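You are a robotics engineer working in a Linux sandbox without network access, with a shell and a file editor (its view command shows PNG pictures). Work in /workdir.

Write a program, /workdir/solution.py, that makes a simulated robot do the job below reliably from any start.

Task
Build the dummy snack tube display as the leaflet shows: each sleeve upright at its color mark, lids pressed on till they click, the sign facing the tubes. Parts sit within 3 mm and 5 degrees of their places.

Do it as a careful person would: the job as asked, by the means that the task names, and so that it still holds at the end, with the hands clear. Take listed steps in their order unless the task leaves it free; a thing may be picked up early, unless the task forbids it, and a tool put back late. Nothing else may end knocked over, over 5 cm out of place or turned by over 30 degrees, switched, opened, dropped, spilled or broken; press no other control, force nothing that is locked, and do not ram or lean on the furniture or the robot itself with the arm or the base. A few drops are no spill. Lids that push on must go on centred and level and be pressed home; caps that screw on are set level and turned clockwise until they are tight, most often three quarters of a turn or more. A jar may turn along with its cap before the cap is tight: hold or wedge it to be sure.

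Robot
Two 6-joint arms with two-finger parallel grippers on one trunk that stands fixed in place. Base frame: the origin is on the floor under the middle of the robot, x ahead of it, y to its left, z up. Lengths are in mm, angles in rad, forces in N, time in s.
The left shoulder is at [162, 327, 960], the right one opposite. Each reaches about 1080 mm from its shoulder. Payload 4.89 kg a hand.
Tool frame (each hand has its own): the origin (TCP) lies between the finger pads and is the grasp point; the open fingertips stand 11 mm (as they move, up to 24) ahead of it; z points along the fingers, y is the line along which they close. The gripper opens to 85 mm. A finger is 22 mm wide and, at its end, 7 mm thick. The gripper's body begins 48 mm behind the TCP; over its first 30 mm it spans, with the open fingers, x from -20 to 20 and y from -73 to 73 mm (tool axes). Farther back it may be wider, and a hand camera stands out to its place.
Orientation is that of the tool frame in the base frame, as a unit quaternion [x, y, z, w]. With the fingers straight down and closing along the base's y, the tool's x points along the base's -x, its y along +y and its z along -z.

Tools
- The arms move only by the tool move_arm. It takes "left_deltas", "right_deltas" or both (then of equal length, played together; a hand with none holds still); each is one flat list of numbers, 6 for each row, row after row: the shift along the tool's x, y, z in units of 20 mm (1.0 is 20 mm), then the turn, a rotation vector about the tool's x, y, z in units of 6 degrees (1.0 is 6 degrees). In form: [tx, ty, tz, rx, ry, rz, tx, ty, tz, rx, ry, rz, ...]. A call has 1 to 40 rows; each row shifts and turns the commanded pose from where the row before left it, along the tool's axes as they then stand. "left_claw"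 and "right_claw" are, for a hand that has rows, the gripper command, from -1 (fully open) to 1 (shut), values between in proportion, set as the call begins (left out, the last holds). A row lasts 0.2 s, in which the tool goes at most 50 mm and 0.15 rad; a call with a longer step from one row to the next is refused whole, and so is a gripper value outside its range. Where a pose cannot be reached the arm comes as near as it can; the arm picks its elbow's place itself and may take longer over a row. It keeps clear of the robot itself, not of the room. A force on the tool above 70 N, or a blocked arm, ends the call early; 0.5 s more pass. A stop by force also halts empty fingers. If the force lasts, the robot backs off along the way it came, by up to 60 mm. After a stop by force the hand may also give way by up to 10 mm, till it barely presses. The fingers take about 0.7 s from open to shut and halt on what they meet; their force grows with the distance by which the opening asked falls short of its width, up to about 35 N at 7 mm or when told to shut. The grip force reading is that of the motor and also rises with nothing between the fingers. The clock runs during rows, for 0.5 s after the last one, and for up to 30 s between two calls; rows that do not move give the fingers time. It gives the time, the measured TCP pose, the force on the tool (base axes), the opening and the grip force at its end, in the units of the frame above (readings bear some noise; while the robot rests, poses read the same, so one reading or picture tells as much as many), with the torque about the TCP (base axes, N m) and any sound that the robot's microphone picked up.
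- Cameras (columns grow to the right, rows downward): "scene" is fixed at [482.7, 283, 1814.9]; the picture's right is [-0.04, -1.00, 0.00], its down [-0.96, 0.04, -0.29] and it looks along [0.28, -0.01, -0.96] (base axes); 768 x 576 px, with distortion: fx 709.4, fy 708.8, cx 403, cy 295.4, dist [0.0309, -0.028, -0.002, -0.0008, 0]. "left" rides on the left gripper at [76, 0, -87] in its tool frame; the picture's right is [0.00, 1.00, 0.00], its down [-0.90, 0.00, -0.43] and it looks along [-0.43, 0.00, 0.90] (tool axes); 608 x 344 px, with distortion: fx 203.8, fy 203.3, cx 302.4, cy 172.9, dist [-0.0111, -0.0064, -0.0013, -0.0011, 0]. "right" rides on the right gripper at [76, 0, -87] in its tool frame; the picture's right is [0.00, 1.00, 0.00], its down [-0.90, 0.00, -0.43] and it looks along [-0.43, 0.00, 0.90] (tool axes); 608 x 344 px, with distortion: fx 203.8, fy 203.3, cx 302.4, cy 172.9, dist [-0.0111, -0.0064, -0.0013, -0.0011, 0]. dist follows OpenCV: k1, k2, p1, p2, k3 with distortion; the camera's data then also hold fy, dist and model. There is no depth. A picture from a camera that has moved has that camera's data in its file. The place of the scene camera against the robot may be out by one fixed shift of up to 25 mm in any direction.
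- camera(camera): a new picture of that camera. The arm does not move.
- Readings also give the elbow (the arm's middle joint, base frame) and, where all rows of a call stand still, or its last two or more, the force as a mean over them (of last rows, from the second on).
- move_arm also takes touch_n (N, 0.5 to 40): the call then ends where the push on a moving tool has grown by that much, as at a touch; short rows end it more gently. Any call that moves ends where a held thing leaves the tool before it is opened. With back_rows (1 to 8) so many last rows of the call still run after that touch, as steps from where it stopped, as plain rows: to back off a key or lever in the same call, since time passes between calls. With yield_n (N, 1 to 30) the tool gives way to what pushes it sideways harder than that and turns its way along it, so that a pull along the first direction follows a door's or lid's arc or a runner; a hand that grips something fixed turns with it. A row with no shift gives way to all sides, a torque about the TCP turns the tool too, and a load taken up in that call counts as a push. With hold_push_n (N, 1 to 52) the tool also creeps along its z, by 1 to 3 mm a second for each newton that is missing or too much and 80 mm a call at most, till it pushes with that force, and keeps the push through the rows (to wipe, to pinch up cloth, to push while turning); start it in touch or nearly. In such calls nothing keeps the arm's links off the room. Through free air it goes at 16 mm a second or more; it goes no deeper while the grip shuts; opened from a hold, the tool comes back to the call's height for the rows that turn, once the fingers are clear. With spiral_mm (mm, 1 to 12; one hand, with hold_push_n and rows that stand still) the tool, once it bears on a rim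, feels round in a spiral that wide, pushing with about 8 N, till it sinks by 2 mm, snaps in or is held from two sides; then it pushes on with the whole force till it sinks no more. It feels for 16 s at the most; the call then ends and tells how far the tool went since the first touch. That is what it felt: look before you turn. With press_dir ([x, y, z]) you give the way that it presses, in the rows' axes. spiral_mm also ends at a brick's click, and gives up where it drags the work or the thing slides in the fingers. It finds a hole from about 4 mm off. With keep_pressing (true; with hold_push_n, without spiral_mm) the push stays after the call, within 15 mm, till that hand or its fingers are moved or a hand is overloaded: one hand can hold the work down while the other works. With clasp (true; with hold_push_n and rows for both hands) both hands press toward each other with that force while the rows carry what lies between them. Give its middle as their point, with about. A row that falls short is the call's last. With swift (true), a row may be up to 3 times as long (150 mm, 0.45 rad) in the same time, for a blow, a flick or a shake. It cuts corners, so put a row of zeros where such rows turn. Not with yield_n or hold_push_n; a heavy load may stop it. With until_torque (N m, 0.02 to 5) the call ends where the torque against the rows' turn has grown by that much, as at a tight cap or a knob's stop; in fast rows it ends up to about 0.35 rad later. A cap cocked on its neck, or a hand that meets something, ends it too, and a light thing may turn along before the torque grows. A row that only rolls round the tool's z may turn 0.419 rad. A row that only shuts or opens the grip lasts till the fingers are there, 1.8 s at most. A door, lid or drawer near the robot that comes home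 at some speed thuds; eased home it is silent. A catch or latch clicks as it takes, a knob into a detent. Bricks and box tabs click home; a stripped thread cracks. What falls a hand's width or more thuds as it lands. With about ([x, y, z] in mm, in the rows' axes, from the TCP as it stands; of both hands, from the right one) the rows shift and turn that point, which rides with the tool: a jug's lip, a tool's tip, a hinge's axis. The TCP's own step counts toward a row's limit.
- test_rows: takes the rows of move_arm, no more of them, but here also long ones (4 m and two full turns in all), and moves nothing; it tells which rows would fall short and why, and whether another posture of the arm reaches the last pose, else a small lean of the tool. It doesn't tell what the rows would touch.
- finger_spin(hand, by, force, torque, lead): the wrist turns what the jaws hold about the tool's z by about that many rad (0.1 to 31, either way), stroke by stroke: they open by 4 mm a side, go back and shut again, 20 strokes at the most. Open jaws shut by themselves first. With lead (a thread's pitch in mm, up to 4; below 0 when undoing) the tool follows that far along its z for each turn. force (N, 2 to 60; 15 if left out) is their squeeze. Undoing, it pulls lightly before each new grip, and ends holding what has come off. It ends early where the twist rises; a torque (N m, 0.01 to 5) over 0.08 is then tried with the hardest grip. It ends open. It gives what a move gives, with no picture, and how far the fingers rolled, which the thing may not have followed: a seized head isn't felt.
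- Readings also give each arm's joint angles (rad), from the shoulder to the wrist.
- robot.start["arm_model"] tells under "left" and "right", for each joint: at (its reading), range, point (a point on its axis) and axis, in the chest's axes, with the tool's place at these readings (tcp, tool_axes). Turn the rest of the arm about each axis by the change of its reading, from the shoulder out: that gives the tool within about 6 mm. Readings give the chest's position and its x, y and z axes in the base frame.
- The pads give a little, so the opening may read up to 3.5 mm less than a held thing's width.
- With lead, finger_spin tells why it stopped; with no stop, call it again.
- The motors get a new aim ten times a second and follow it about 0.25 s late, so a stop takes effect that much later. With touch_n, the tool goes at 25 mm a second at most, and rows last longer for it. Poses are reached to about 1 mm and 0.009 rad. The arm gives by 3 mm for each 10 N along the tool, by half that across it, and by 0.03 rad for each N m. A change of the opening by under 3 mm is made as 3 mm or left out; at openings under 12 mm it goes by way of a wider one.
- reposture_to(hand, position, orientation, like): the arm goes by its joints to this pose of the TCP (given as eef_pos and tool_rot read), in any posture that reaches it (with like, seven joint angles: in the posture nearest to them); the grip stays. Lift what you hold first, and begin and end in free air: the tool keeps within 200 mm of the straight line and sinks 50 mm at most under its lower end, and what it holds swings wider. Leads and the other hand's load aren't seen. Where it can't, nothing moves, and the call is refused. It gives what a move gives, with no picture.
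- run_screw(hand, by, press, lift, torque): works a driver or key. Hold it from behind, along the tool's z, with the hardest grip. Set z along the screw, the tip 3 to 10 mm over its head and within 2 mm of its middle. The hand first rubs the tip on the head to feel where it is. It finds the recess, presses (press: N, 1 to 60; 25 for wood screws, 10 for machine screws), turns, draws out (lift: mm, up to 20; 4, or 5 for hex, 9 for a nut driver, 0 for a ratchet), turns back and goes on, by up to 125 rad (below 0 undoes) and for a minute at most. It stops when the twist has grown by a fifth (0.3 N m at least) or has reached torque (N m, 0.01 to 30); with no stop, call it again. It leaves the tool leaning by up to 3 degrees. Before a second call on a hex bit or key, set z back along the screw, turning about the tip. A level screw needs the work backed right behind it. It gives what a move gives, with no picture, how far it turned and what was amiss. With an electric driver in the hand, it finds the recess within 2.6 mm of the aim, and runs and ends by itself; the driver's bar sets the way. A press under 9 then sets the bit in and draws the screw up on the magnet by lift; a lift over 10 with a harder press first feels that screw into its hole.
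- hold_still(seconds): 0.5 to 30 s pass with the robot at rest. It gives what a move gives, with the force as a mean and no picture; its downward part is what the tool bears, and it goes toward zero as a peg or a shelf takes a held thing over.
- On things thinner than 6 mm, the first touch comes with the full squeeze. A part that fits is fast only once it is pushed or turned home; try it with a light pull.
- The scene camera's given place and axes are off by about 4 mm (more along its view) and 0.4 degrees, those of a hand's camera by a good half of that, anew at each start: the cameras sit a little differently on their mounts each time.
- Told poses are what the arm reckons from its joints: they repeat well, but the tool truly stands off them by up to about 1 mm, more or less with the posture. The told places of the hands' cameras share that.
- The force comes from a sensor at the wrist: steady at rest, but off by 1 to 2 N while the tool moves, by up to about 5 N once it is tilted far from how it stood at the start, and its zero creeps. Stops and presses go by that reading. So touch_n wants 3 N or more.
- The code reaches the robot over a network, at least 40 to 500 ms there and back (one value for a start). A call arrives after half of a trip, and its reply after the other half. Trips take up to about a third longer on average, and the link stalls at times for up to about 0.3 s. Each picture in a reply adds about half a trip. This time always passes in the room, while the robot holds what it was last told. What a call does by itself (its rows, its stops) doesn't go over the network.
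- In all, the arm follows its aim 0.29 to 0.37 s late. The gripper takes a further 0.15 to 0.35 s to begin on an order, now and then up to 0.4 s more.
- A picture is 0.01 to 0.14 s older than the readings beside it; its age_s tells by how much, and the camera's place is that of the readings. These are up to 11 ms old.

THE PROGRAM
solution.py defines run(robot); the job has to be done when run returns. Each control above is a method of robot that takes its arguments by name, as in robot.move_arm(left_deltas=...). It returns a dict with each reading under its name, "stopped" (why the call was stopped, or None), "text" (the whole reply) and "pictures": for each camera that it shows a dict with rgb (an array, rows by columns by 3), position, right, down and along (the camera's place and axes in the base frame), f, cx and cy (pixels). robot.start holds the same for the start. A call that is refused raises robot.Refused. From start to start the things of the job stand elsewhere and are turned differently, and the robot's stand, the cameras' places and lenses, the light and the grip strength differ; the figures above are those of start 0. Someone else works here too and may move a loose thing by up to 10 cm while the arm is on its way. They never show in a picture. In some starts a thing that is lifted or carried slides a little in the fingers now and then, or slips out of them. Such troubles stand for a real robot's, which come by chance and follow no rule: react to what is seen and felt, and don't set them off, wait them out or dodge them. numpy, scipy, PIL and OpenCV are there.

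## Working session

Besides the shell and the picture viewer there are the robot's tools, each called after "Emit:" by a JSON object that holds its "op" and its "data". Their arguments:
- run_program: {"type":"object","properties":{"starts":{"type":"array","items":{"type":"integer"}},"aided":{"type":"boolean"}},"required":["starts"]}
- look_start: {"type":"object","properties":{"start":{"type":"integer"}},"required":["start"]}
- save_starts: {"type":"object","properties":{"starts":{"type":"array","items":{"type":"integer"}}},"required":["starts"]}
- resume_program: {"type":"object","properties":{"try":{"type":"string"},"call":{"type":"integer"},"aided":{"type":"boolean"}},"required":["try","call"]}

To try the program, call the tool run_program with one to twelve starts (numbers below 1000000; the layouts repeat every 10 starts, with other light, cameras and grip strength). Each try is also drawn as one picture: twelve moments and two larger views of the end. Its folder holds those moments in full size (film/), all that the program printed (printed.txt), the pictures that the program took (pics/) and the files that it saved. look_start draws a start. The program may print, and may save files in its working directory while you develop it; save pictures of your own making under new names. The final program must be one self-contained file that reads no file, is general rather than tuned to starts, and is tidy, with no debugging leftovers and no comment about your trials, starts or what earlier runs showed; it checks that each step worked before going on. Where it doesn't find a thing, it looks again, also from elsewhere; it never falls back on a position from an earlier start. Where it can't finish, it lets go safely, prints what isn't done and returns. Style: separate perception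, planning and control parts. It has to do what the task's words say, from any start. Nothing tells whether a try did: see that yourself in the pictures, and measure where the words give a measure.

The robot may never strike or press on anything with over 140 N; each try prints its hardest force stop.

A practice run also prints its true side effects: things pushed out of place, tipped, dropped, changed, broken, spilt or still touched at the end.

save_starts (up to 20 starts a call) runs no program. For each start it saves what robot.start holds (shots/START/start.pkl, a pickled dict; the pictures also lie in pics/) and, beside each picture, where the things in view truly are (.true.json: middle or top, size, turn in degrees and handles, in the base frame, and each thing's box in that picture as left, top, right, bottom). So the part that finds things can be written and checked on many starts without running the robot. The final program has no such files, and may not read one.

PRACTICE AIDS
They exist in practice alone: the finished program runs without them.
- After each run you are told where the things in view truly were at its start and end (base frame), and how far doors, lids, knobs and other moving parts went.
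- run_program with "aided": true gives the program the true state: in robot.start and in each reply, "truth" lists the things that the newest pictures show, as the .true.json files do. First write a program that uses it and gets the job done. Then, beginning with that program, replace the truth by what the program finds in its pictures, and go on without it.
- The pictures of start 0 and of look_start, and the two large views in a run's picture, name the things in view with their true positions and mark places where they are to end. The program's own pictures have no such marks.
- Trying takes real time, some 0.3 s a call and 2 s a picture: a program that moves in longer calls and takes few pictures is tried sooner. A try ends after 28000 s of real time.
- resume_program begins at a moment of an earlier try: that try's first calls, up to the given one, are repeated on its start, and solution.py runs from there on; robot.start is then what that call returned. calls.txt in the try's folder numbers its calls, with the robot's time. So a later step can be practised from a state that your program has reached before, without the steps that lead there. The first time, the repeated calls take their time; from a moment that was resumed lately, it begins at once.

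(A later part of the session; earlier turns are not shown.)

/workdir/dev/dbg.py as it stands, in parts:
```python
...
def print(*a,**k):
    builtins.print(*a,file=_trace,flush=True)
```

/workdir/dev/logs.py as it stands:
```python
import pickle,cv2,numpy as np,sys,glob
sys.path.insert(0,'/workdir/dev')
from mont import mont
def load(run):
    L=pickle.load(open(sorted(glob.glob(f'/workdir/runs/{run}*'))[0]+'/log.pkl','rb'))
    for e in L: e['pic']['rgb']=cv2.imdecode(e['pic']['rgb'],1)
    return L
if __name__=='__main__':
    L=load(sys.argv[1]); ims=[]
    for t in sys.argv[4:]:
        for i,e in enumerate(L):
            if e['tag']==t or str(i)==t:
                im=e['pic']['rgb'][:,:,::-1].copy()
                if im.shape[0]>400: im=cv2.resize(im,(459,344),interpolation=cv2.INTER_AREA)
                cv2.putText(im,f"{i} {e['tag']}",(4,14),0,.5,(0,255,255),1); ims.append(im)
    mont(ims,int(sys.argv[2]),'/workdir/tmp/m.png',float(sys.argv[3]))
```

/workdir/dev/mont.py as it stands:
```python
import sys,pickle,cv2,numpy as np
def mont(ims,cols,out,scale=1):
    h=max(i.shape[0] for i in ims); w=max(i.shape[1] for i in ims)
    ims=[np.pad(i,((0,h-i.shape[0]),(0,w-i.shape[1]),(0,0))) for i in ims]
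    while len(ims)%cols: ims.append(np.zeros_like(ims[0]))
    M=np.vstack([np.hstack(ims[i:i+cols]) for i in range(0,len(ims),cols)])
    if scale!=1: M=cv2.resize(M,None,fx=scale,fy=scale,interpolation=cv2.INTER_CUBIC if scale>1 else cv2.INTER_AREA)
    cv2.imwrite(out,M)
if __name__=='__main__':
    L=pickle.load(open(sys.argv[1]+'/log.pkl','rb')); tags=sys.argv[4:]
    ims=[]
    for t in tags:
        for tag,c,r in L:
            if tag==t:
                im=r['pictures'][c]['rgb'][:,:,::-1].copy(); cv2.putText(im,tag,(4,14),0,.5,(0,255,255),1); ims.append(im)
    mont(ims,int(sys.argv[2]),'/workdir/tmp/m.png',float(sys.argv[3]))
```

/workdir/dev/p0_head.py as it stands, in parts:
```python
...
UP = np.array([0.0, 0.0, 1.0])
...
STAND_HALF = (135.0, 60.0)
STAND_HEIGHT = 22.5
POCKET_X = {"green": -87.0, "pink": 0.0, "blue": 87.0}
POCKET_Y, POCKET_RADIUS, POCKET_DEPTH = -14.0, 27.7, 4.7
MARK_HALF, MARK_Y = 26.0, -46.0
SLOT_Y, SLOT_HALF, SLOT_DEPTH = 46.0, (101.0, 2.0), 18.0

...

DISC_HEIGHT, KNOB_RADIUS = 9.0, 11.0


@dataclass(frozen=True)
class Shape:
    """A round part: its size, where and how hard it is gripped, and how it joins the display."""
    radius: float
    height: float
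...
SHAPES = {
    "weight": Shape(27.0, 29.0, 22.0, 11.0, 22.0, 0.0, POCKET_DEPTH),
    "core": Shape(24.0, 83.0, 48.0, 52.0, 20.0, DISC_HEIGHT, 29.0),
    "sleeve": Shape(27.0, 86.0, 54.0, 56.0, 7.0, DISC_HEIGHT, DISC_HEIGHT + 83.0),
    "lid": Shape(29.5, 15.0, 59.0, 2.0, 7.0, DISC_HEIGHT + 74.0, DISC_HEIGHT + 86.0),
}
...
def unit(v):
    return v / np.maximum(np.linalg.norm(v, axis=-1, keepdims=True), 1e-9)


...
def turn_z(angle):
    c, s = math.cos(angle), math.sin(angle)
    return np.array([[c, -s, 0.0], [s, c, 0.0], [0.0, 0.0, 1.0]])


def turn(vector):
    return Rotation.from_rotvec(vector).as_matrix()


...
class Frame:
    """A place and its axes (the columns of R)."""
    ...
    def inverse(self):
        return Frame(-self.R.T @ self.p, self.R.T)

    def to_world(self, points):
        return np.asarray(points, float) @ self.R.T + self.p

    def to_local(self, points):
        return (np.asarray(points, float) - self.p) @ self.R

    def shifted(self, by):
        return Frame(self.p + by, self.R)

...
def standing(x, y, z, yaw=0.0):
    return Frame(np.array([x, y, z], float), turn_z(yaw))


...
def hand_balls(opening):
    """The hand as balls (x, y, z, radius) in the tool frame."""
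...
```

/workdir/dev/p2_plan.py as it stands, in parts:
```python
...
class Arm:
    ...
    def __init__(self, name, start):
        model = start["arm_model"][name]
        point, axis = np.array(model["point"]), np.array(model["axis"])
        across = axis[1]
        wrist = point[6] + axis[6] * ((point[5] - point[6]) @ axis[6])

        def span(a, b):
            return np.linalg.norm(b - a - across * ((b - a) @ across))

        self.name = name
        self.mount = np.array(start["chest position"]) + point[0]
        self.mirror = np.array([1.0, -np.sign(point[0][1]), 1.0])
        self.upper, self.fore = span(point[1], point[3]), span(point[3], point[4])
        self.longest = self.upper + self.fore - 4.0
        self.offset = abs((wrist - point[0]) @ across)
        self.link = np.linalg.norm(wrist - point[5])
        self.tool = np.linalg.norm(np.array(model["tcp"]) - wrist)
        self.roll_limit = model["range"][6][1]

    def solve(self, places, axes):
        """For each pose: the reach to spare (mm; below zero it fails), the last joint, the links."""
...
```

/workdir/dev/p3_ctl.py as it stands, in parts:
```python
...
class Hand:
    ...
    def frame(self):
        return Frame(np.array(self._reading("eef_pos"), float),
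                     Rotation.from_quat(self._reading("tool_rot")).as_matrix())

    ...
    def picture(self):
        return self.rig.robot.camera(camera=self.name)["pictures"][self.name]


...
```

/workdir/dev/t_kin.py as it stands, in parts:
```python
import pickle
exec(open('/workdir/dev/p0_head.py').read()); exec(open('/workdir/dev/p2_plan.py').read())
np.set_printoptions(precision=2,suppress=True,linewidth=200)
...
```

View /workdir/tmp/m.png

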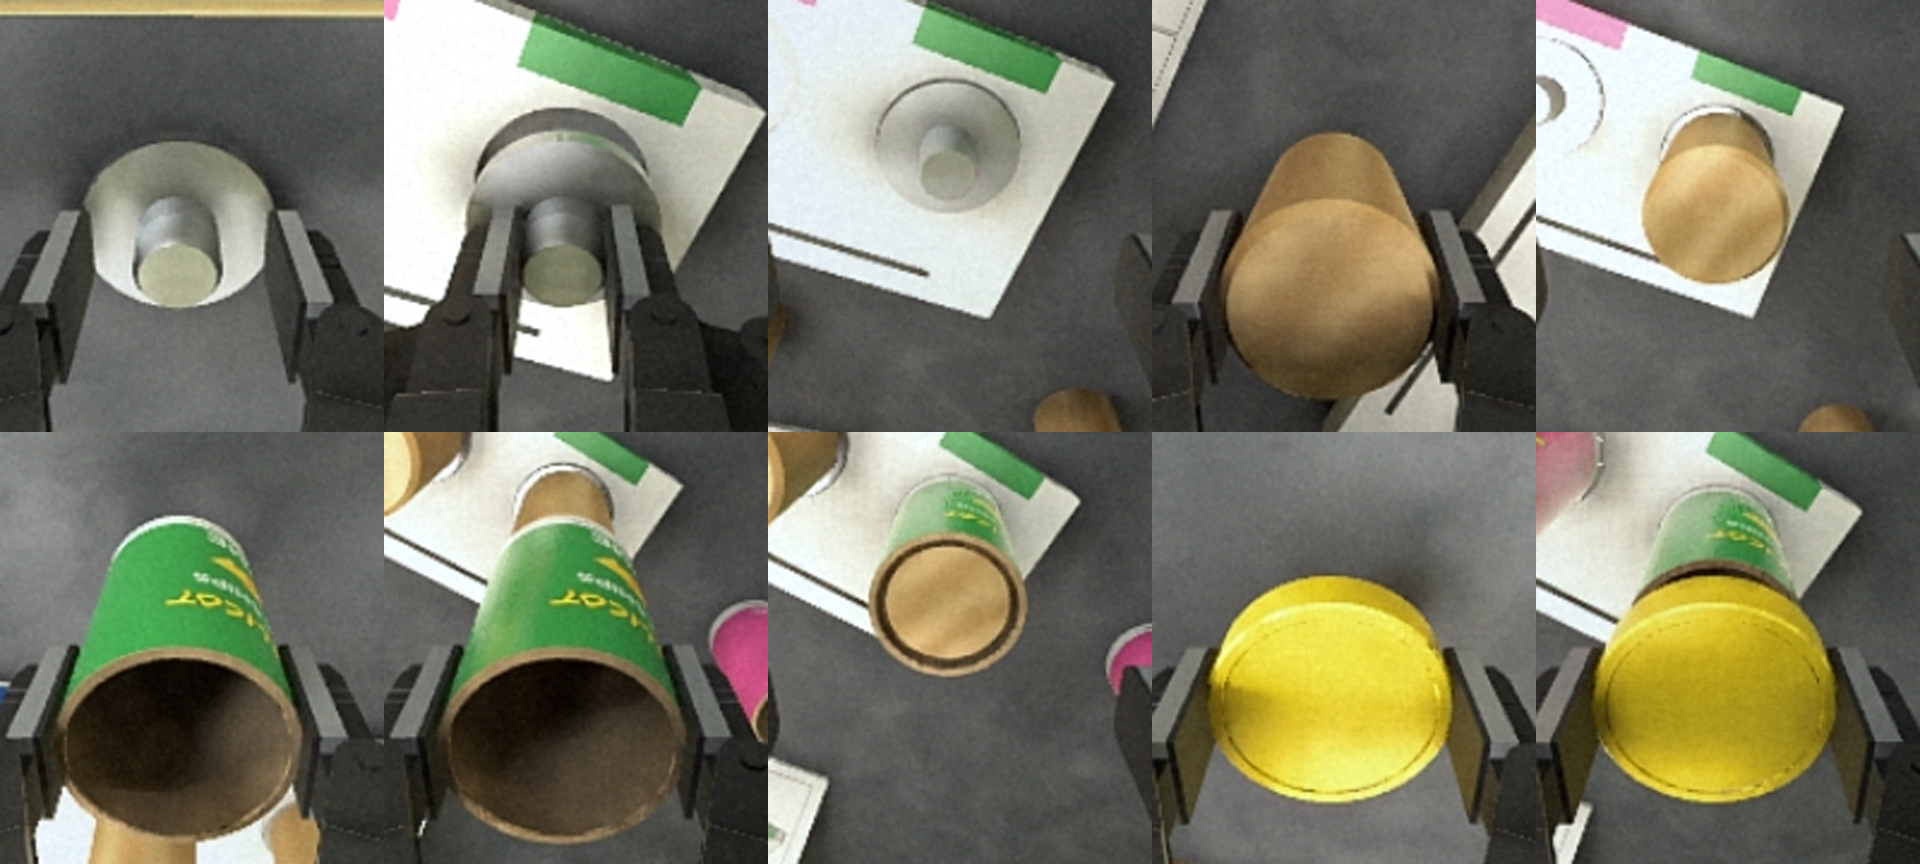

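```bash
cd /workdir
cat > dev/p1_see.py <<'E'

# ======================================================================================
# Perception
# ======================================================================================

ANY_TINT = (0.0, 0.0, 0.0)
BRIGHT = (0.58, 0.58, 0.58)
DARK = (-0.58, -0.58, -0.58)
YELLOW = (0.41, 0.41, -0.82)
WARM = (0.71, 0.0, -0.71)
PINK = (0.71, -0.71, 0.0)


class View:
    """One picture with its camera. The correction is the camera's true place against the told one."""

    def __init__(self, picture, correction=Frame(np.zeros(3))):
        axes = np.array([picture["right"], picture["down"], picture["along"]], float).T
        self.told = Frame(np.array(picture["position"], float), Rotation.from_matrix(axes).as_matrix())
        self.frame = self.told @ correction
        self.focal = np.array([picture["f"], picture.get("fy", picture["f"])], float)
        self.middle = np.array([picture["cx"], picture["cy"]], float)
        self.dist = np.array(picture.get("dist", np.zeros(5)), float)
        self.rgb = cv2.GaussianBlur(np.asarray(picture["rgb"], np.float32), (0, 0), 0.6)
        self.size = np.array(self.rgb.shape[1::-1])
        self.robot_depth = np.full(self.rgb.shape[:2], np.inf, np.float32)

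    def lens(self, local):
        """Pixels of points given in the camera's frame."""
        flat = local[..., :2] / np.maximum(local[..., 2:], 5.0)
        x, y = flat[..., 0], flat[..., 1]
        k1, k2, p1, p2, k3 = self.dist
        r2 = np.minimum(x * x + y * y, 4.0)
        gain = 1 + r2 * (k1 + r2 * (k2 + r2 * k3))
        near = r2 < 4.0
        bent = np.stack([x * gain + near * (2 * p1 * x * y + p2 * (r2 + 2 * x * x)),
                         y * gain + near * (p1 * (r2 + 2 * y * y) + 2 * p2 * x * y)], -1)
        return bent * self.focal + self.middle + PIXEL_SHIFT

    def pixels(self, points):
        return self.lens(self.frame.to_local(points))

    def inside(self, pixels, margin=2):
        return ((pixels >= margin) & (pixels <= self.size - 1 - margin)).all(-1)

    def at(self, image, pixels):
        """An image's values at the nearest pixels."""
        whole = np.clip(np.rint(pixels), 0, self.size - 1).astype(int)
        return image[whole[..., 1], whole[..., 0]]

    def _cover(self, depth, points, distance):
        local = self.frame.to_local(points)
        local = local[local[:, 2] > 10]
        if len(local) >= 3:
            hull = cv2.convexHull(np.rint(np.clip(self.lens(local), -4000, 4000)).astype(np.int32))
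            x, y, w, h = cv2.boundingRect(hull)
            window = depth[max(y, 0):max(y + h, 0), max(x, 0):max(x + w, 0)]
            if window.size:
                mask = np.zeros(window.shape, np.uint8)
                cv2.fillConvexPoly(mask, hull - (max(x, 0), max(y, 0)), 1)
                window[(mask > 0) & (window > distance)] = distance

    def mask_robot(self, balls):
        """Marks what the robot hides, given as balls (x, y, z, radius)."""
        angles = np.arange(10) * np.pi / 5
        for *centre, radius in balls:
            ray = centre - self.frame.p
            if np.linalg.norm(ray) > radius + 10:
                side = unit(np.cross(ray, self.frame.R[:, 0]))
                ring = np.outer(np.cos(angles), side) + np.outer(np.sin(angles), unit(np.cross(ray, side)))
                self._cover(self.robot_depth, centre + 1.08 * radius * ring, 0.0)

    def depth_of(self, things):
        """For each pixel, how far away the robot or the nearest of these things is."""
        depth = self.robot_depth.copy()
        for thing in things:
            if thing.kind != "stand":
                self._cover(depth, thing.surface(), np.linalg.norm(thing.centre - self.frame.p))
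        return cv2.erode(depth, np.ones((5, 5), np.uint8))

    def unhidden(self, local, depth):
        pixels = self.lens(local)
        return (self.inside(pixels) & (local[..., 2] > 20)
                & (np.linalg.norm(local, axis=-1) < self.at(depth, pixels)))

    def find_edges(self, pixels, normals, tints, reach):
        """Looks along each normal for an edge whose inner side has more of the tint.

        Returns the edges' offsets in pixels and their strengths.
        """
        steps = np.arange(-math.ceil(2 * reach) - 2, math.ceil(2 * reach) + 3) / 2
        along = normals[:, ::-1] * [1, -1]
        profile = 0.0
        for aside in (-1.0, 0.0, 1.0):
            grid = (pixels + aside * along)[:, None] + steps[:, None] * normals[:, None]
            profile = profile + cv2.remap(self.rgb, grid.astype(np.float32), None, cv2.INTER_CUBIC,
                                          borderMode=cv2.BORDER_REPLICATE) / 3
        fall = profile[:, :-2] - profile[:, 2:]
        strength = np.where(tints.any(1)[:, None], np.einsum("nsc,nc->ns", fall, tints),
                            np.linalg.norm(fall, axis=-1))
        before, here, after = strength[:, :-2], strength[:, 1:-1], strength[:, 2:]
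        places = steps[2:-2]
        merit = np.where((here >= before) & (here > after) & (here > 4),
                         np.sqrt(np.abs(here)) * np.exp(-(places / reach) ** 2), 0)
        rows, best = np.arange(len(pixels)), merit.argmax(1)
        a, b, c = before[rows, best], here[rows, best], after[rows, best]
        offsets = places[best] + 0.25 * np.clip((c - a) / np.maximum(2 * b - a - c, 1e-6), -1, 1)
        return offsets, np.where(merit[rows, best] > 0, b, 0.0)


@dataclass
class Outline:
    """Points on a thing's edges in its own frame, each with the edge's direction, the way out
    of the thing, the tint of its inner side and whether it is in sight."""
    points: np.ndarray
    tangents: np.ndarray
    outward: np.ndarray
    tints: np.ndarray
    in_sight: np.ndarray

    @staticmethod
    def joined(pieces):
        """Each piece is a tuple of the five fields, broadcast to (eyes, points)."""
        columns = [[np.broadcast_to(value, piece[4].shape + (3,)) for value in piece[:4]] + [piece[4]]
                   for piece in pieces]
        return Outline(*(np.concatenate(column, axis=1) for column in zip(*columns)))

    def first(self, keep):
        """The kept points of the first eye."""
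        return Outline(*(value[0][keep] for value in vars(self).values()))


def ring_edge(eyes, count, radius, z, cap, tint, crease=ANY_TINT, flare=0.0):
    """A round edge between a side and a top (cap 1) or a bottom (cap -1), or a band on a side (cap 0).

    Where both faces are in sight the edge has the crease's tint, or with None it is left out.
    """
    angles = (np.arange(count) + 0.5) * 2 * np.pi / count
    radial = np.stack([np.cos(angles), np.sin(angles), 0 * angles], 1)
    points = radius * radial + z * UP
    rays = eyes[:, None] - points
    side_seen, cap_seen = (rays * (radial + flare * UP)).sum(-1) > 0, cap * rays[..., 2] > 0
    in_sight = side_seen != cap_seen if crease is None else side_seen | cap_seen
    outward = np.where(cap_seen[..., None], radial, (cap or -1) * UP)
    tints = np.where((side_seen & cap_seen)[..., None], crease or ANY_TINT, tint)
    return points, np.cross(UP, radial), outward, tints, in_sight


def flat_ring(eyes, count, radius, z, cap, tint):
    """A round edge within a top or bottom face."""
    points, tangents, _, _, in_sight = ring_edge(eyes, count, radius, z, cap, tint)
    facing = np.broadcast_to((cap * (eyes[:, 2] - z) > 0)[:, None], in_sight.shape)
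    return points, tangents, np.cross(tangents, UP), tint, facing


def side_edges(eyes, count, radius, low, high, tint):
    """The two lines along which a cylinder's side turns away from the eye."""
    distance = np.hypot(eyes[:, 0], eyes[:, 1])
    spread = np.arccos(np.clip(radius / np.maximum(distance, 1e-6), 0, 1))
    angles = np.arctan2(eyes[:, 1], eyes[:, 0])[:, None] + spread[:, None] * np.repeat([-1, 1], count)
    radial = np.stack([np.cos(angles), np.sin(angles), 0 * angles], -1)
    heights = np.tile(low + (high - low) * (np.arange(count) + 0.5) / count, 2)
    in_sight = np.broadcast_to((distance > 1.3 * radius)[:, None], angles.shape)
    return radius * radial + heights[:, None] * UP, UP, radial, tint, in_sight


def line_edge(eyes, spacing, a, b, outward, tint, face=UP, unless=None):
    """A straight edge of a face. It is left out where the face across it (unless) shows as a sliver."""
    a, b, face = np.array(a, float), np.array(b, float), np.array(face, float)
    count = max(1, round((np.linalg.norm(b - a) - 4) / spacing))
    points = (a + b) / 2 + np.outer((np.arange(count) + 0.5) / count - 0.5, b - a - 4 * unit(b - a))
    rays = eyes[:, None] - points
    in_sight = unit(rays) @ face > 0.08
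    if unless:
        width = (rays @ np.array(outward, float)) * unless / (rays ** 2).sum(-1)
        in_sight &= (width < 0) | (width > 0.015)
    return points, unit(b - a), np.array(outward, float), tint, in_sight


def rectangle_edges(eyes, spacing, middle, half, z, tint, sides=(0, 1, 2, 3), unless=None):
    corners = [(middle[0] + sx * half[0], middle[1] + sy * half[1], z)
               for sx, sy in ((-1, -1), (1, -1), (1, 1), (-1, 1), (-1, -1))]
    outward = [(0, -1, 0), (1, 0, 0), (0, 1, 0), (-1, 0, 0)]
    return [line_edge(eyes, spacing, corners[i], corners[i + 1], outward[i], tint, unless=unless) for i in sides]


def outline(kind, eyes, density=1.0):
    """The edges of a kind of thing, as seen from each of some places in its own frame."""
    n, spacing = round(64 * density), 3.0 / density
    if kind == "weight":
        radius, top = SHAPES[kind].radius, SHAPES[kind].height
        pieces = [ring_edge(eyes, n, radius, DISC_HEIGHT, 1, ANY_TINT),
                  ring_edge(eyes, n // 2, radius, 0.0, -1, ANY_TINT),
                  ring_edge(eyes, n // 2, KNOB_TOP_RADIUS, top, 1, ANY_TINT),
                  side_edges(eyes, n // 16, KNOB_RADIUS, DISC_HEIGHT, top - 4, ANY_TINT)]
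    elif kind == "core":
        radius, top = SHAPES[kind].radius, SHAPES[kind].height
        pieces = [ring_edge(eyes, n, CORE_TOP_RADIUS, top, 1, WARM, flare=0.3),
                  ring_edge(eyes, n, radius, 0.0, -1, WARM),
                  side_edges(eyes, n // 4, radius, 0.0, top - CORE_TAPER, WARM)]
    elif kind == "sleeve":
        radius, top = SHAPES[kind].radius, SHAPES[kind].height
        pieces = [ring_edge(eyes, n, radius, top, 1, ANY_TINT),
                  flat_ring(eyes, n, SLEEVE_BORE, top, 1, DARK),
                  ring_edge(eyes, n, radius, SLEEVE_BAND, 0, DARK),
                  side_edges(eyes, n // 4, radius, SLEEVE_BAND, top, ANY_TINT)]
    elif kind == "lid":
        radius, top = SHAPES[kind].radius, SHAPES[kind].height
        pieces = [ring_edge(eyes, n, radius, top, 1, YELLOW, None),
                  ring_edge(eyes, n, radius, 0.0, -1, YELLOW, None),
                  side_edges(eyes, n // 16, radius, 0.0, top, YELLOW)]
    elif kind == "stand":
        pieces = rectangle_edges(eyes, spacing, (0, 0), STAND_HALF, STAND_HEIGHT, BRIGHT, unless=STAND_HEIGHT)
        pieces += rectangle_edges(eyes, spacing, (0, SLOT_Y), SLOT_HALF, STAND_HEIGHT, DARK)
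        for x in POCKET_X:
            pieces += rectangle_edges(eyes, spacing, (x, MARK_Y), MARK_HALF, STAND_HEIGHT, DARK, (1, 2, 3))
    return Outline.joined(pieces)


class Sighting:
    """The edges of one thing in one view, found near where they are expected."""

    def __init__(self, view, kind, depth):
        self.view, self.kind, self.depth = view, kind, depth

    def search(self, pose, reach):
        """The pose is the thing's frame in the camera's."""
        edges = outline(self.kind, pose.inverse().p[None])
        edges = edges.first(edges.in_sight[0] & self.view.unhidden(pose.to_world(edges.points[0]), self.depth))
        self.points = edges.points
        pixels = self.view.lens(pose.to_world(edges.points))
        normals = unit(self.view.lens(pose.to_world(edges.points + 0.2 * edges.tangents)) - pixels)[:, ::-1] * [1, -1]
        out = self.view.lens(pose.to_world(edges.points + 0.2 * edges.outward)) - pixels
        self.normals = normals * np.where((normals * out).sum(1) < 0, -1, 1)[:, None]
        self.glow = np.sign(edges.tints.sum(1).round(1))
        offsets = strengths = np.zeros(0)
        if len(pixels):
            offsets, strengths = self.view.find_edges(pixels, self.normals, edges.tints, reach)
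        self.found = pixels + offsets[:, None] * self.normals
        self.trust = strengths ** 2 / (strengths ** 2 + 12.0 ** 2)

    def errors(self, pose, glow=0.0):
        """In pixels along the normals. Bright things look wider by the glow."""
        return ((self.view.lens(pose.to_world(self.points)) - self.found) * self.normals).sum(1) + glow * self.glow


@dataclass
class Fit:
    values: np.ndarray
    spread: np.ndarray      # what is left of each value's uncertainty
    match: float            # the share of the edges in sight that were found where they belong
    count: int


def adjust(sightings, model, spread, reaches=(4.0, 2.5, 1.5, 1.5), start=None):
    """Fits values, each near zero within its spread, so that the edges meet those in the pictures.

    For the values, the model gives each sighting's (pose, glow).
    """
    spread = np.array(spread, float)
    values = np.zeros(len(spread)) if start is None else np.array(start, float)

    def errors(at):
        return np.concatenate([s.errors(*placed) for s, placed in zip(sightings, model(at))])

    for reach in reaches:
        for sighting, (pose, _) in zip(sightings, model(values)):
            sighting.search(pose, reach)
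        trust, error = np.concatenate([s.trust for s in sightings]), errors(values)
        slopes = np.stack([(errors(values + 0.01 * step) - error) * 100 for step in np.diag(spread)], 1)
        move = np.zeros(len(spread))
        for scale in np.array([0.6, 0.4, 0.3, 0.3]) * reach:
            weights = 1.5 * trust / (1 + ((error + slopes @ move) / scale) ** 2) ** 2
            information = slopes.T @ (weights[:, None] * slopes) + np.eye(len(spread))
            move = -np.linalg.solve(information, slopes.T @ (weights * error) + values / spread)
        values = values + move * spread
    match = (trust * (np.abs(errors(values)) < 0.8)).sum() / max(len(trust), 1)
    return Fit(values, spread * np.sqrt(np.diag(np.linalg.inv(information))), match, len(trust))
E
python - <<'E'
import re
s=open('/workdir/dev/p0_head.py').read()
s=s.replace('POCKET_X = {"green": -87.0, "pink": 0.0, "blue": 87.0}','POCKET_X = (-87.0, 0.0, 87.0)')
s=s.replace('MARK_HALF, MARK_Y = 26.0, -46.0','MARK_HALF, MARK_Y = (26.0, 7.0), -53.0')
s=s.replace('DISC_HEIGHT, KNOB_RADIUS = 9.0, 11.0','DISC_HEIGHT, KNOB_RADIUS, KNOB_TOP_RADIUS = 9.0, 11.0, 10.0\nCORE_TOP_RADIUS, CORE_TAPER = 22.0, 6.0\nSLEEVE_BORE, SLEEVE_BAND = 25.0, 5.0\nPIXEL_SHIFT = 0.0')
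s+='''

@dataclass(eq=False)
class Thing:
    """Something on the table. Its frame's origin is the middle of its foot."""
    kind: str
    frame: Frame
    color: str = None

    @property
    def half(self):
        """Half of its size along its own axes."""
        if self.kind in SHAPES:
            shape = SHAPES[self.kind]
            return np.array([shape.radius, shape.radius, shape.height / 2])
        return np.array(BOXES[self.kind]) / 2

    @property
    def centre(self):
        return self.frame.to_world(self.half[2] * UP)

    def surface(self):
        """Points that span its hull."""
        if self.kind in SHAPES:
            angles = np.arange(20) * np.pi / 10
            ring = np.stack([np.cos(angles), np.sin(angles), 0 * angles], 1)
            levels = [(self.half[0], 0.0), (self.half[0], 2 * self.half[2])]
            if self.kind == "weight":
                levels[1:] = [(self.half[0], DISC_HEIGHT), (KNOB_RADIUS, 2 * self.half[2])]
            return self.frame.to_world(np.vstack([radius * ring + z * UP for radius, z in levels]))
        shares = np.linspace(-1, 1, 7)
        grid = np.stack(np.meshgrid(shares, (-1, 1), shares + 1), -1).reshape(-1, 3)
        return self.frame.to_world(grid * self.half)
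'''
s=s.replace('\n\n@dataclass(frozen=True)\nclass Shape','''BOXES = {"stand": (270.0, 120.0, 22.5), "sign": (200.0, 3.0, 180.0), "rest": (120.0, 56.0, 21.0), "leaflet": (420.0, 4.0, 328.0)}


@dataclass(frozen=True)
class Shape''')
open('/workdir/dev/p0_head.py','w').write(s)
E
cat > dev/lib.py <<'E'
import sys,pickle,json,glob
sys.path.insert(0,'/workdir/dev')
from logs import load
from mont import mont
for _f in ('p0_head','p1_see'):
    exec(compile(open(f'/workdir/dev/{_f}.py').read(),_f,'exec'),globals())
np.set_printoptions(precision=2,suppress=True,linewidth=200)
def small(v): return Frame(np.array(v[:3],float),turn(v[3:6]))
def tcp(r,name): return Frame(np.array(r[name+'_eef_pos'],float),Rotation.from_quat(r[name+'_tool_rot']).as_matrix())
def mkview(e,corr=Frame(np.zeros(3))):
    v=View(e['pic'],corr)
    if e['cam']!='scene':
        b=hand_balls(e['readings'][e['cam']+'_width']); b[:,:3]=tcp(e['readings'],e['cam']).to_world(b[:,:3]); v.mask_robot(b)
    return v
def truth_things(T):
    out=[]
    for t in T:
        n=t['name']; c=t['centre']; y=math.radians(t['yaw']); z=t['foot_top_z'][0]
        if n=='display stand': out.append(Thing('stand',standing(c[0],c[1],740,y)))
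        elif n=='display sign': out.append(Thing('sign',standing(c[0],c[1],z,y)))
        elif n=='sign rest': out.append(Thing('rest',standing(c[0],c[1],z,y-np.pi/2)))
        elif n in('tube lid','wooden core','ballast weight') or 'sleeve' in n:
            k=n.split()[-1]; th=Thing(k,standing(c[0],c[1],z),n.split()[0] if k=='sleeve' else None); th.tilt=t['tilt']; out.append(th)
    return out
def draw(s,pose,glow=0,k=3,im=None):
    if im is None: im=cv2.resize(np.clip(s.view.rgb[:,:,::-1],0,255).astype(np.uint8),None,fx=k,fy=k,interpolation=cv2.INTER_CUBIC)
    e=s.errors(pose,glow)
    for p,t,er in zip(s.view.lens(pose.to_world(s.points)),s.trust,e):
        c=(0,255,0) if abs(er)<.8 and t>.3 else (0,0,255)
        cv2.circle(im,tuple(np.rint((p+.5)*k-.5).astype(int)),1,c,-1)
    return im
E
cat > dev/t_cal.py <<'E'
exec(open('/workdir/dev/lib.py').read())
def calibrate(L,verbose=False,tags=('cal',),extra=None):
    E=[e for e in L if e['tag'] in tags]
    T=truth_things(L[0]['truth']); stand=[t for t in T if t.kind=='stand'][0]
    V=[mkview(e) for e in E]; S=[Sighting(v,'stand',v.depth_of(truth_things(e['truth']))) for v,e in zip(V,E)]
    def model(x):
        f=Frame(stand.frame.p+x[:3],turn_z(x[3])@stand.frame.R); c=small(x[4:10])
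        return [((v.told@c@small(x[10+7*i:16+7*i])).inverse()@f,x[16+7*i]) for i,v in enumerate(V)]
    sp=[5,5,5,.03]+[3,3,3,.006,.006,.006]+[.3,.3,.3,.001,.001,.001,.4]*len(V)
    f=adjust(S,model,sp,(8,5,3,1.5,1.5))
    return f,S,model,stand
if __name__=='__main__':
  for run in ('008_start1','008_start3','008_start4','008_start7','008_start12','008_start15','008_start18','008_start19'):
    L=load(run); f,S,model,stand=calibrate(L)
    x=f.values; print(run,len(S),round(f.match,2),'stand',x[:3],np.degrees(x[3]).round(2),'cam',x[4:7],x[7:10]*1000,'sd',f.spread[:3],f.spread[4:7],'glow',x[16::7])
    print('    rms',[round(float(np.sqrt(np.average(np.minimum(s.errors(*m)**2,1),weights=s.trust))),2) for s,m in zip(S,model(x))],'nuis',np.abs(x[10:].reshape(-1,7)[:,:3]).max(0))
    if run=='008_start3': mont([draw(s,*m,k=2) for s,m in list(zip(S,model(x)))[:6]],2,'/workdir/tmp/m.png',.8)
E
time python dev/t_cal.py
```

```text
008_start1 8 0.92 stand [0.51 0.12 1.47] 0.1 cam [ 0.72 -0.09 -0.83] [-0.5  -0.8  -0.88] sd [0.15 0.15 0.69] [0.29 0.38 0.64] glow [0.27 0.28 0.17 0.3  0.3  0.33 0.3  0.25]
    rms [0.27, 0.28, 0.32, 0.35, 0.29, 0.33, 0.36, 0.35] nuis [0.05 0.14 0.19]
008_start3 7 0.92 stand [1.21 0.39 1.2 ] 0.2 cam [ 1.8   2.   -0.56] [ 3.06  3.83 -0.11] sd [0.15 0.17 0.89] [0.36 0.47 0.81] glow [0.17 0.12 0.12 0.13 0.19 0.1  0.22]
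    rms [0.33, 0.3, 0.29, 0.32, 0.37, 0.37, 0.29] nuis [0.11 0.1  0.16]
008_start4 7 0.92 stand [-0.01  0.14  1.3 ] 0.12 cam [1.67 0.33 3.34] [0.51 1.69 3.15] sd [0.16 0.16 0.88] [0.32 0.45 0.8 ] glow [0.17 0.17 0.2  0.2  0.15 0.11 0.17]
    rms [0.28, 0.31, 0.29, 0.3, 0.34, 0.32, 0.34] nuis [0.17 0.08 0.1 ]
008_start7 7 0.92 stand [-0.35 -1.18  1.48] -0.28 cam [ 0.77 -0.15  0.89] [-4.91  1.1   4.7 ] sd [0.15 0.17 0.89] [0.36 0.47 0.81] glow [0.18 0.26 0.25 0.23 0.14 0.22 0.29]
    rms [0.3, 0.28, 0.28, 0.28, 0.37, 0.36, 0.28] nuis [0.14 0.14 0.23]
008_start12 7 0.92 stand [-0.04 -0.74  1.09] -0.43 cam [0.36 0.44 2.82] [-2.29  2.39  1.14] sd [0.16 0.17 0.88] [0.35 0.46 0.81] glow [0.18 0.12 0.13 0.14 0.12 0.06 0.12]
    rms [0.33, 0.29, 0.28, 0.33, 0.38, 0.36, 0.33] nuis [0.13 0.15 0.15]
008_start15 7 0.91 stand [-0.59  0.4   0.58] 0.23 cam [ 0.2  -0.16 -1.99] [-2.69  2.38 -0.3 ] sd [0.17 0.16 0.88] [0.33 0.45 0.81] glow [0.27 0.17 0.13 0.17 0.25 0.2  0.14]
    rms [0.31, 0.29, 0.34, 0.35, 0.34, 0.36, 0.38] nuis [0.2  0.14 0.21]
008_start18 8 0.92 stand [ 0.96 -0.95  2.54] -0.0 cam [-1.7   0.41  3.27] [-1.13 -0.31  1.66] sd [0.15 0.15 0.67] [0.28 0.37 0.62] glow [0.2  0.29 0.18 0.26 0.37 0.17 0.15 0.25]
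    rms [0.32, 0.24, 0.3, 0.32, 0.31, 0.33, 0.38, 0.3] nuis [0.13 0.15 0.22]
008_start19 7 0.91 stand [-0.51  1.07  0.44] 0.38 cam [ 1.39 -0.88  0.27] [-0.37  0.76 -1.78] sd [0.17 0.16 0.88] [0.34 0.46 0.82] glow [0.31 0.2  0.28 0.33 0.37 0.34 0.29]
    rms [0.29, 0.31, 0.23, 0.27, 0.33, 0.32, 0.35] nuis [0.12 0.09 0.16]
real	0m8.170s
user	0m10.431s
sys	0m0.295s
```

```bash
cd /workdir; sed -i 's/ + PIXEL_SHIFT//' dev/p1_see.py; sed -i '/^PIXEL_SHIFT/d' dev/p0_head.py; sed -i 's/^STAND_HEIGHT = .*/STAND_HEIGHT = 23.0/' dev/p0_head.py
cat > dev/t_dims.py <<'E'
exec(open('/workdir/dev/lib.py').read())
import copy
_outline=outline
def outline(kind,eyes,density=1.0):
    o=_outline(kind,eyes,density); ps=[tuple(vars(o).values())]
    for x in POCKET_X:
        p=list(ring_edge(eyes,48,POCKET_RADIUS,STAND_HEIGHT,1,DARK)); p[0]=p[0]+[x,POCKET_Y,0]
        rad=np.cross(p[1],UP); p[2]=rad; p[3]=DARK
        p[4]=((eyes[:,None]-p[0])*rad).sum(-1)<-30*1   # far wall in sight
        ps.append(tuple(p))
    return Outline.joined(ps)
names='len wid slotnear slotfar slotend markin markpitch markhalf pockpitch pocky pockr'.split()
def basis(P):
    x,y=P[:,0],P[:,1]; B=np.zeros((len(P),len(names),3)); eq=lambda a,b:np.abs(a-b)<1e-6
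    k=np.round(x/87); px=k*87
    B[eq(abs(x),STAND_HALF[0]),0,0]=np.sign(x)[eq(abs(x),STAND_HALF[0])]
    B[eq(abs(y),STAND_HALF[1]),1,1]=np.sign(y)[eq(abs(y),STAND_HALF[1])]
    B[eq(y,SLOT_Y-SLOT_HALF[1]),2,1]=1; B[eq(y,SLOT_Y+SLOT_HALF[1]),3,1]=1
    m=eq(abs(x),SLOT_HALF[0])&(y>30); B[m,4,0]=np.sign(x)[m]
    B[eq(y,MARK_Y+MARK_HALF[1]),5,1]=1
    m=eq(abs(x-px),MARK_HALF[0])&(y<-44); B[m,6,0]=k[m]; B[m,7,0]=np.sign(x-px)[m]
    m=eq(np.hypot(x-px,y-POCKET_Y),POCKET_RADIUS); B[m,8,0]=k[m]; B[m,9,1]=1; B[m,10,0]=((x-px)/POCKET_RADIUS)[m]; B[m,10,1]=((y-POCKET_Y)/POCKET_RADIUS)[m]
    return B
class S2(Sighting):
    def search(s,pose,reach): Sighting.search(s,pose,reach); s.B=basis(s.points)
    def errors(s,pose,g):
        return ((s.view.lens(pose.to_world(s.points+np.einsum('nkj,k->nj',s.B,g[1:])))-s.found)*s.normals).sum(1)+g[0]*s.glow
R=[]
for run in ('008_start1','008_start3','008_start4','008_start7','008_start12','008_start15','008_start18','008_start19'):
    L=load(run); E=[e for e in L if e['tag']=='cal']
    T=truth_things(L[0]['truth']); stand=[t for t in T if t.kind=='stand'][0]
    V=[mkview(e) for e in E]; S=[S2(v,'stand',v.depth_of(truth_things(e['truth']))) for v,e in zip(V,E)]; n=len(names)
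    def model(x):
        f=Frame(stand.frame.p+x[:3],turn_z(x[3])@stand.frame.R); c=small(x[4:10])
        return [((v.told@c@small(x[10+7*i:16+7*i])).inverse()@f,np.r_[x[16+7*i],x[-n:]]) for i,v in enumerate(V)]
    sp=[5,5,5,.03]+[3,3,3,.006,.006,.006]+[.15,.15,.15,.0005,.0005,.0005,.4]*len(V)+[2]*n
    f=adjust(S,model,sp,(8,5,3,2,2,2)); R.append(np.r_[f.values[2],f.values[-n:]]); print(run,R[-1],f.match.round(2),f.values[16:-n:7].mean().round(2))
print(['z']+names); print(np.mean(R,0),np.std(R,0)); print(f.spread[-n:])
E
python dev/t_dims.py
```

```text
008_start1 [ 1.17 -0.38 -0.04  0.09 -0.05 -0.39 -0.82  0.    0.04 -0.39  0.24  0.41] 0.97 0.22
008_start3 [ 0.48 -0.32 -0.    0.01 -0.12 -0.38 -0.86 -0.06  0.   -0.27  0.06  0.14] 0.98 0.09
008_start4 [ 0.48 -0.01  0.2   0.15 -0.03 -0.13 -0.92  0.11  0.03 -0.13  0.04  0.21] 0.98 0.07
008_start7 [ 0.69 -0.05  0.17  0.08 -0.15 -0.26 -0.93 -0.01 -0.03 -0.19 -0.01  0.17] 0.97 0.09
008_start12 [ 0.24  0.08  0.16  0.15  0.07 -0.06 -0.95  0.17  0.11 -0.03  0.03  0.23] 0.98 0.08
008_start15 [ 0.39  0.06  0.13  0.21  0.15  0.06 -0.99  0.24  0.17  0.03  0.18  0.37] 0.98 0.18
008_start18 [ 1.99 -0.14  0.12  0.09 -0.13 -0.17 -0.91  0.03  0.01 -0.17  0.07  0.18] 0.98 0.1
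008_start19 [ 0.04  1.05  0.71  0.49  0.13  0.34 -1.41  0.58  0.01  0.29 -0.01  0.59] 0.95 0.08
['z', 'len', 'wid', 'slotnear', 'slotfar', 'slotend', 'markin', 'markpitch', 'markhalf', 'pockpitch', 'pocky', 'pockr']
[ 0.69  0.03  0.18  0.16 -0.02 -0.12 -0.97  0.13  0.04 -0.11  0.07  0.29] [0.58 0.42 0.21 0.14 0.11 0.23 0.17 0.2  0.06 0.19 0.08 0.15]
[0.37 0.18 0.15 0.16 0.39 0.16 0.25 0.14 0.25 0.08 0.12]
```

```bash
cd /workdir; python - <<'E'
s=open('/workdir/dev/p0_head.py').read()
s=s.replace('MARK_HALF, MARK_Y = (26.0, 7.0), -53.0','MARK_HALF, MARK_Y = (26.0, 6.5), -53.5').replace('-14.0, 27.7, 4.7','-14.0, 28.0, 5.0').replace('46.0, (101.0, 2.0), 18.0','46.05, (101.0, 1.9), 17.0').replace('120.0, 22.5)','120.0, 23.0)')
open('/workdir/dev/p0_head.py','w').write(s)
E
cat > dev/t_cal2.py <<'E'
exec(open('/workdir/dev/t_cal.py').read().split("if __name__")[0])
RUNS=('008_start1','008_start3','008_start4','008_start7','008_start12','008_start15','008_start18','008_start19')
C={}
for run in RUNS:
    f,S,model,stand=calibrate(load(run)); C[run]=(f.values[4:10],f.values[2],stand.frame.p+f.values[:3],stand.frame.yaw+f.values[3]); print(run,f.match.round(2),f.values[:10])
pickle.dump(C,open('/workdir/tmp/cal.pkl','wb'))
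E
python dev/t_cal2.py
cat > dev/t_pdims.py <<'E'
exec(open('/workdir/dev/lib.py').read())
C=pickle.load(open('/workdir/tmp/cal.pkl','rb'))
kind=sys.argv[1]; sh=SHAPES[kind]
groups={'core':[('top',lambda P,r:abs(P[:,2]-83)<1e-6),('bot',lambda P,r:P[:,2]==0),('side',lambda P,r:(P[:,2]>0)&(P[:,2]<82.9))],
 'lid':[('top',lambda P,r:P[:,2]==15),('bot',lambda P,r:P[:,2]==0),('side',lambda P,r:(P[:,2]>0)&(P[:,2]<15))],
 'sleeve':[('top',lambda P,r:(P[:,2]==86)&(r>26.5)),('bore',lambda P,r:r<26.4),('band',lambda P,r:P[:,2]==SLEEVE_BAND),('side',lambda P,r:(P[:,2]>SLEEVE_BAND)&(P[:,2]<86))],
 'weight':[('top',lambda P,r:(P[:,2]==DISC_HEIGHT)&(r>20)),('bot',lambda P,r:P[:,2]==0),('knob',lambda P,r:P[:,2]==29),('side',lambda P,r:(P[:,2]>DISC_HEIGHT)&(P[:,2]<29))]}[kind]
n=2*len(groups)
class S2(Sighting):
    def search(s,pose,reach):
        Sighting.search(s,pose,reach); P=s.points; r=np.hypot(P[:,0],P[:,1]); s.B=np.zeros((len(P),n,3))
        for i,(_,g) in enumerate(groups):
            m=g(P,r); s.B[m,2*i,:2]=(P[:,:2]/r[:,None])[m]; s.B[m,2*i+1,2]=1
    def errors(s,pose,g):
        return ((s.view.lens(pose.to_world(s.points+np.einsum('nkj,k->nj',s.B,g)))-s.found)*s.normals).sum(1)
R=[];ims=[]
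for run in C:
    L=load(run); corr=small(C[run][0]); S=[];F=[];own=[]
    for i,e in enumerate(L):
        if e['tag']=='around_'+kind:
            T=truth_things(e['truth']); p=tcp(e['readings'],e['cam']).p
            t=min([t for t in T if t.kind==kind],key=lambda t:np.linalg.norm(t.frame.p[:2]-p[:2]))
            if np.linalg.norm(t.frame.p[:2]-p[:2])>20 or t.tilt>1 or t.frame.p[2]>741: continue
            for ee in (L[i-1],e):
                v=mkview(ee,corr); S.append(S2(v,kind,v.depth_of([u for u in T if u is not t]))); own.append(len(F))
            F.append(standing(*t.frame.p[:2],740+C[run][1]))
    if not S: continue
    def model(x): return [(s.view.frame.inverse()@F[o].shifted(x[n+3*o:n+3*o+3]),x[:n]) for s,o in zip(S,own)]
    f=adjust(S,model,[2]*n+[2,2,.3]*len(F),(5,3,2.5,2,2)); R.append(f.values[:n]); print(run,R[-1],f.match.round(2),f.values[n:])
    for s,m in list(zip(S,model(f.values)))[:2]:
        im=draw(s,*m,k=3); c=s.view.lens(m[0].to_world([0,0,sh.height*.6]))*3; x,y=int(c[0]),int(c[1]); ims.append(im[max(y-210,0):y+210,x-190:x+190])
print([g[0] for g in groups]); print(np.mean(R,0),np.std(R,0)); print(f.spread[:n]); mont(ims[:10],5,f'/workdir/tmp/{kind}.png')
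E
for k in weight core sleeve lid; do python dev/t_pdims.py $k | tail -5; done; python -c "
import sys;sys.path.insert(0,'dev');from mont import mont;import cv2
mont([cv2.imread(f'tmp/{k}.png')[:420] for k in ('weight','core','sleeve','lid')],1,'tmp/m.png')"
```

```text
008_start1 0.98 [ 0.5   0.13  1.14  0.    0.69 -0.04 -0.94 -0.   -0.    0.  ]
008_start3 0.98 [ 1.21  0.38  0.67  0.    1.72  1.99 -0.55  0.    0.   -0.  ]
008_start4 0.98 [-0.    0.15  0.9   0.    1.62  0.35  3.21  0.    0.    0.  ]
008_start7 0.98 [-0.32 -1.18  0.84 -0.    0.75 -0.27  0.94 -0.    0.    0.  ]
008_start12 0.98 [-0.03 -0.76  0.62 -0.01  0.28  0.45  2.77 -0.    0.    0.  ]
008_start15 0.99 [-0.59  0.43  0.17  0.    0.12 -0.12 -2.   -0.    0.    0.  ]
008_start18 0.98 [ 0.98 -0.94  2.05  0.   -1.72  0.36  3.29 -0.   -0.    0.  ]
008_start19 0.96 [-0.46  1.11  0.04  0.01  1.44 -0.66  0.17  0.    0.   -0.  ]
008_start18 [-0.2   1.65 -1.05 -0.05 -0.61  1.39 -0.08  0.  ] 0.73 [ 0.33 -0.8   0.06  0.02 -0.69 -0.05  0.59 -0.48  0.06]
008_start19 [ 0.01  1.33 -0.9   0.7  -0.4   1.28 -0.09  0.  ] 0.7 [-0.56  0.62  0.02  0.12  0.52  0.06]
['top', 'bot', 'knob', 'side']
[ 0.03  0.79 -0.96  0.27 -0.5   0.81 -0.05  0.  ] [0.11 0.6  0.15 0.67 0.09 0.42 0.05 0.  ]
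[0.12 0.63 0.33 1.84 0.11 0.55 0.17 2.  ]
008_start18 [-0.49  0.26  0.18 -0.09  0.09 -0.  ] 0.48 [ 2.13 -0.92 -0.08  1.77 -1.43 -0.06 -0.01 -0.46  0.15]
008_start19 [ 1.36 -0.47 -0.64  2.55 -0.48  0.03] 0.38 [-1.76  0.1   0.05 -1.67  0.27  0.04 -2.48  0.82 -0.01 -1.21  0.13 -0.03]
['top', 'bot', 'side']
[-0.24 -0.19  0.07 -0.2   0.03  0.  ] [0.61 0.32 0.29 1.16 0.2  0.01]
[0.1  0.35 0.22 0.99 0.1  2.  ]
008_start18 [-0.01  1.07 -0.73  0.7  -0.98  1.6   0.06 -0.  ] 0.76 [ 0.58 -0.29 -0.08  0.92 -0.62  0.09  1.21 -1.29  0.07  0.83 -1.2  -0.  ]
008_start19 [ 0.18  0.14 -0.75 -0.03 -1.08  0.08  0.24 -0.01] 0.71 [-1.09  0.5  -0.03 -0.91  1.22 -0.07 -1.07  0.69  0.1 ]
['top', 'bore', 'band', 'side']
[ 0.07  0.48 -0.7   0.2  -1.01  0.66  0.12 -0.01] [0.07 0.31 0.07 0.29 0.13 0.48 0.06 0.  ]
[0.06 0.25 0.06 0.25 0.27 1.16 0.09 2.  ]
008_start18 [-0.04 -0.46 -0.08  0.23  0.   -0.  ] 0.86 [ 0.48 -0.76 -0.18  0.59 -0.92  0.11  1.29 -0.57  0.06]
008_start19 [ 0.07 -0.62 -0.17  0.23  0.11 -0.  ] 0.75 [-0.01  0.73  0.13  0.05  1.31 -0.01 -0.11  0.57 -0.13]
['top', 'bot', 'side']
[ 0.08 -0.49  0.03  0.15  0.11 -0.  ] [0.11 0.33 0.17 0.32 0.14 0.  ]
[0.12 0.43 0.2  0.67 0.15 2.  ]
```

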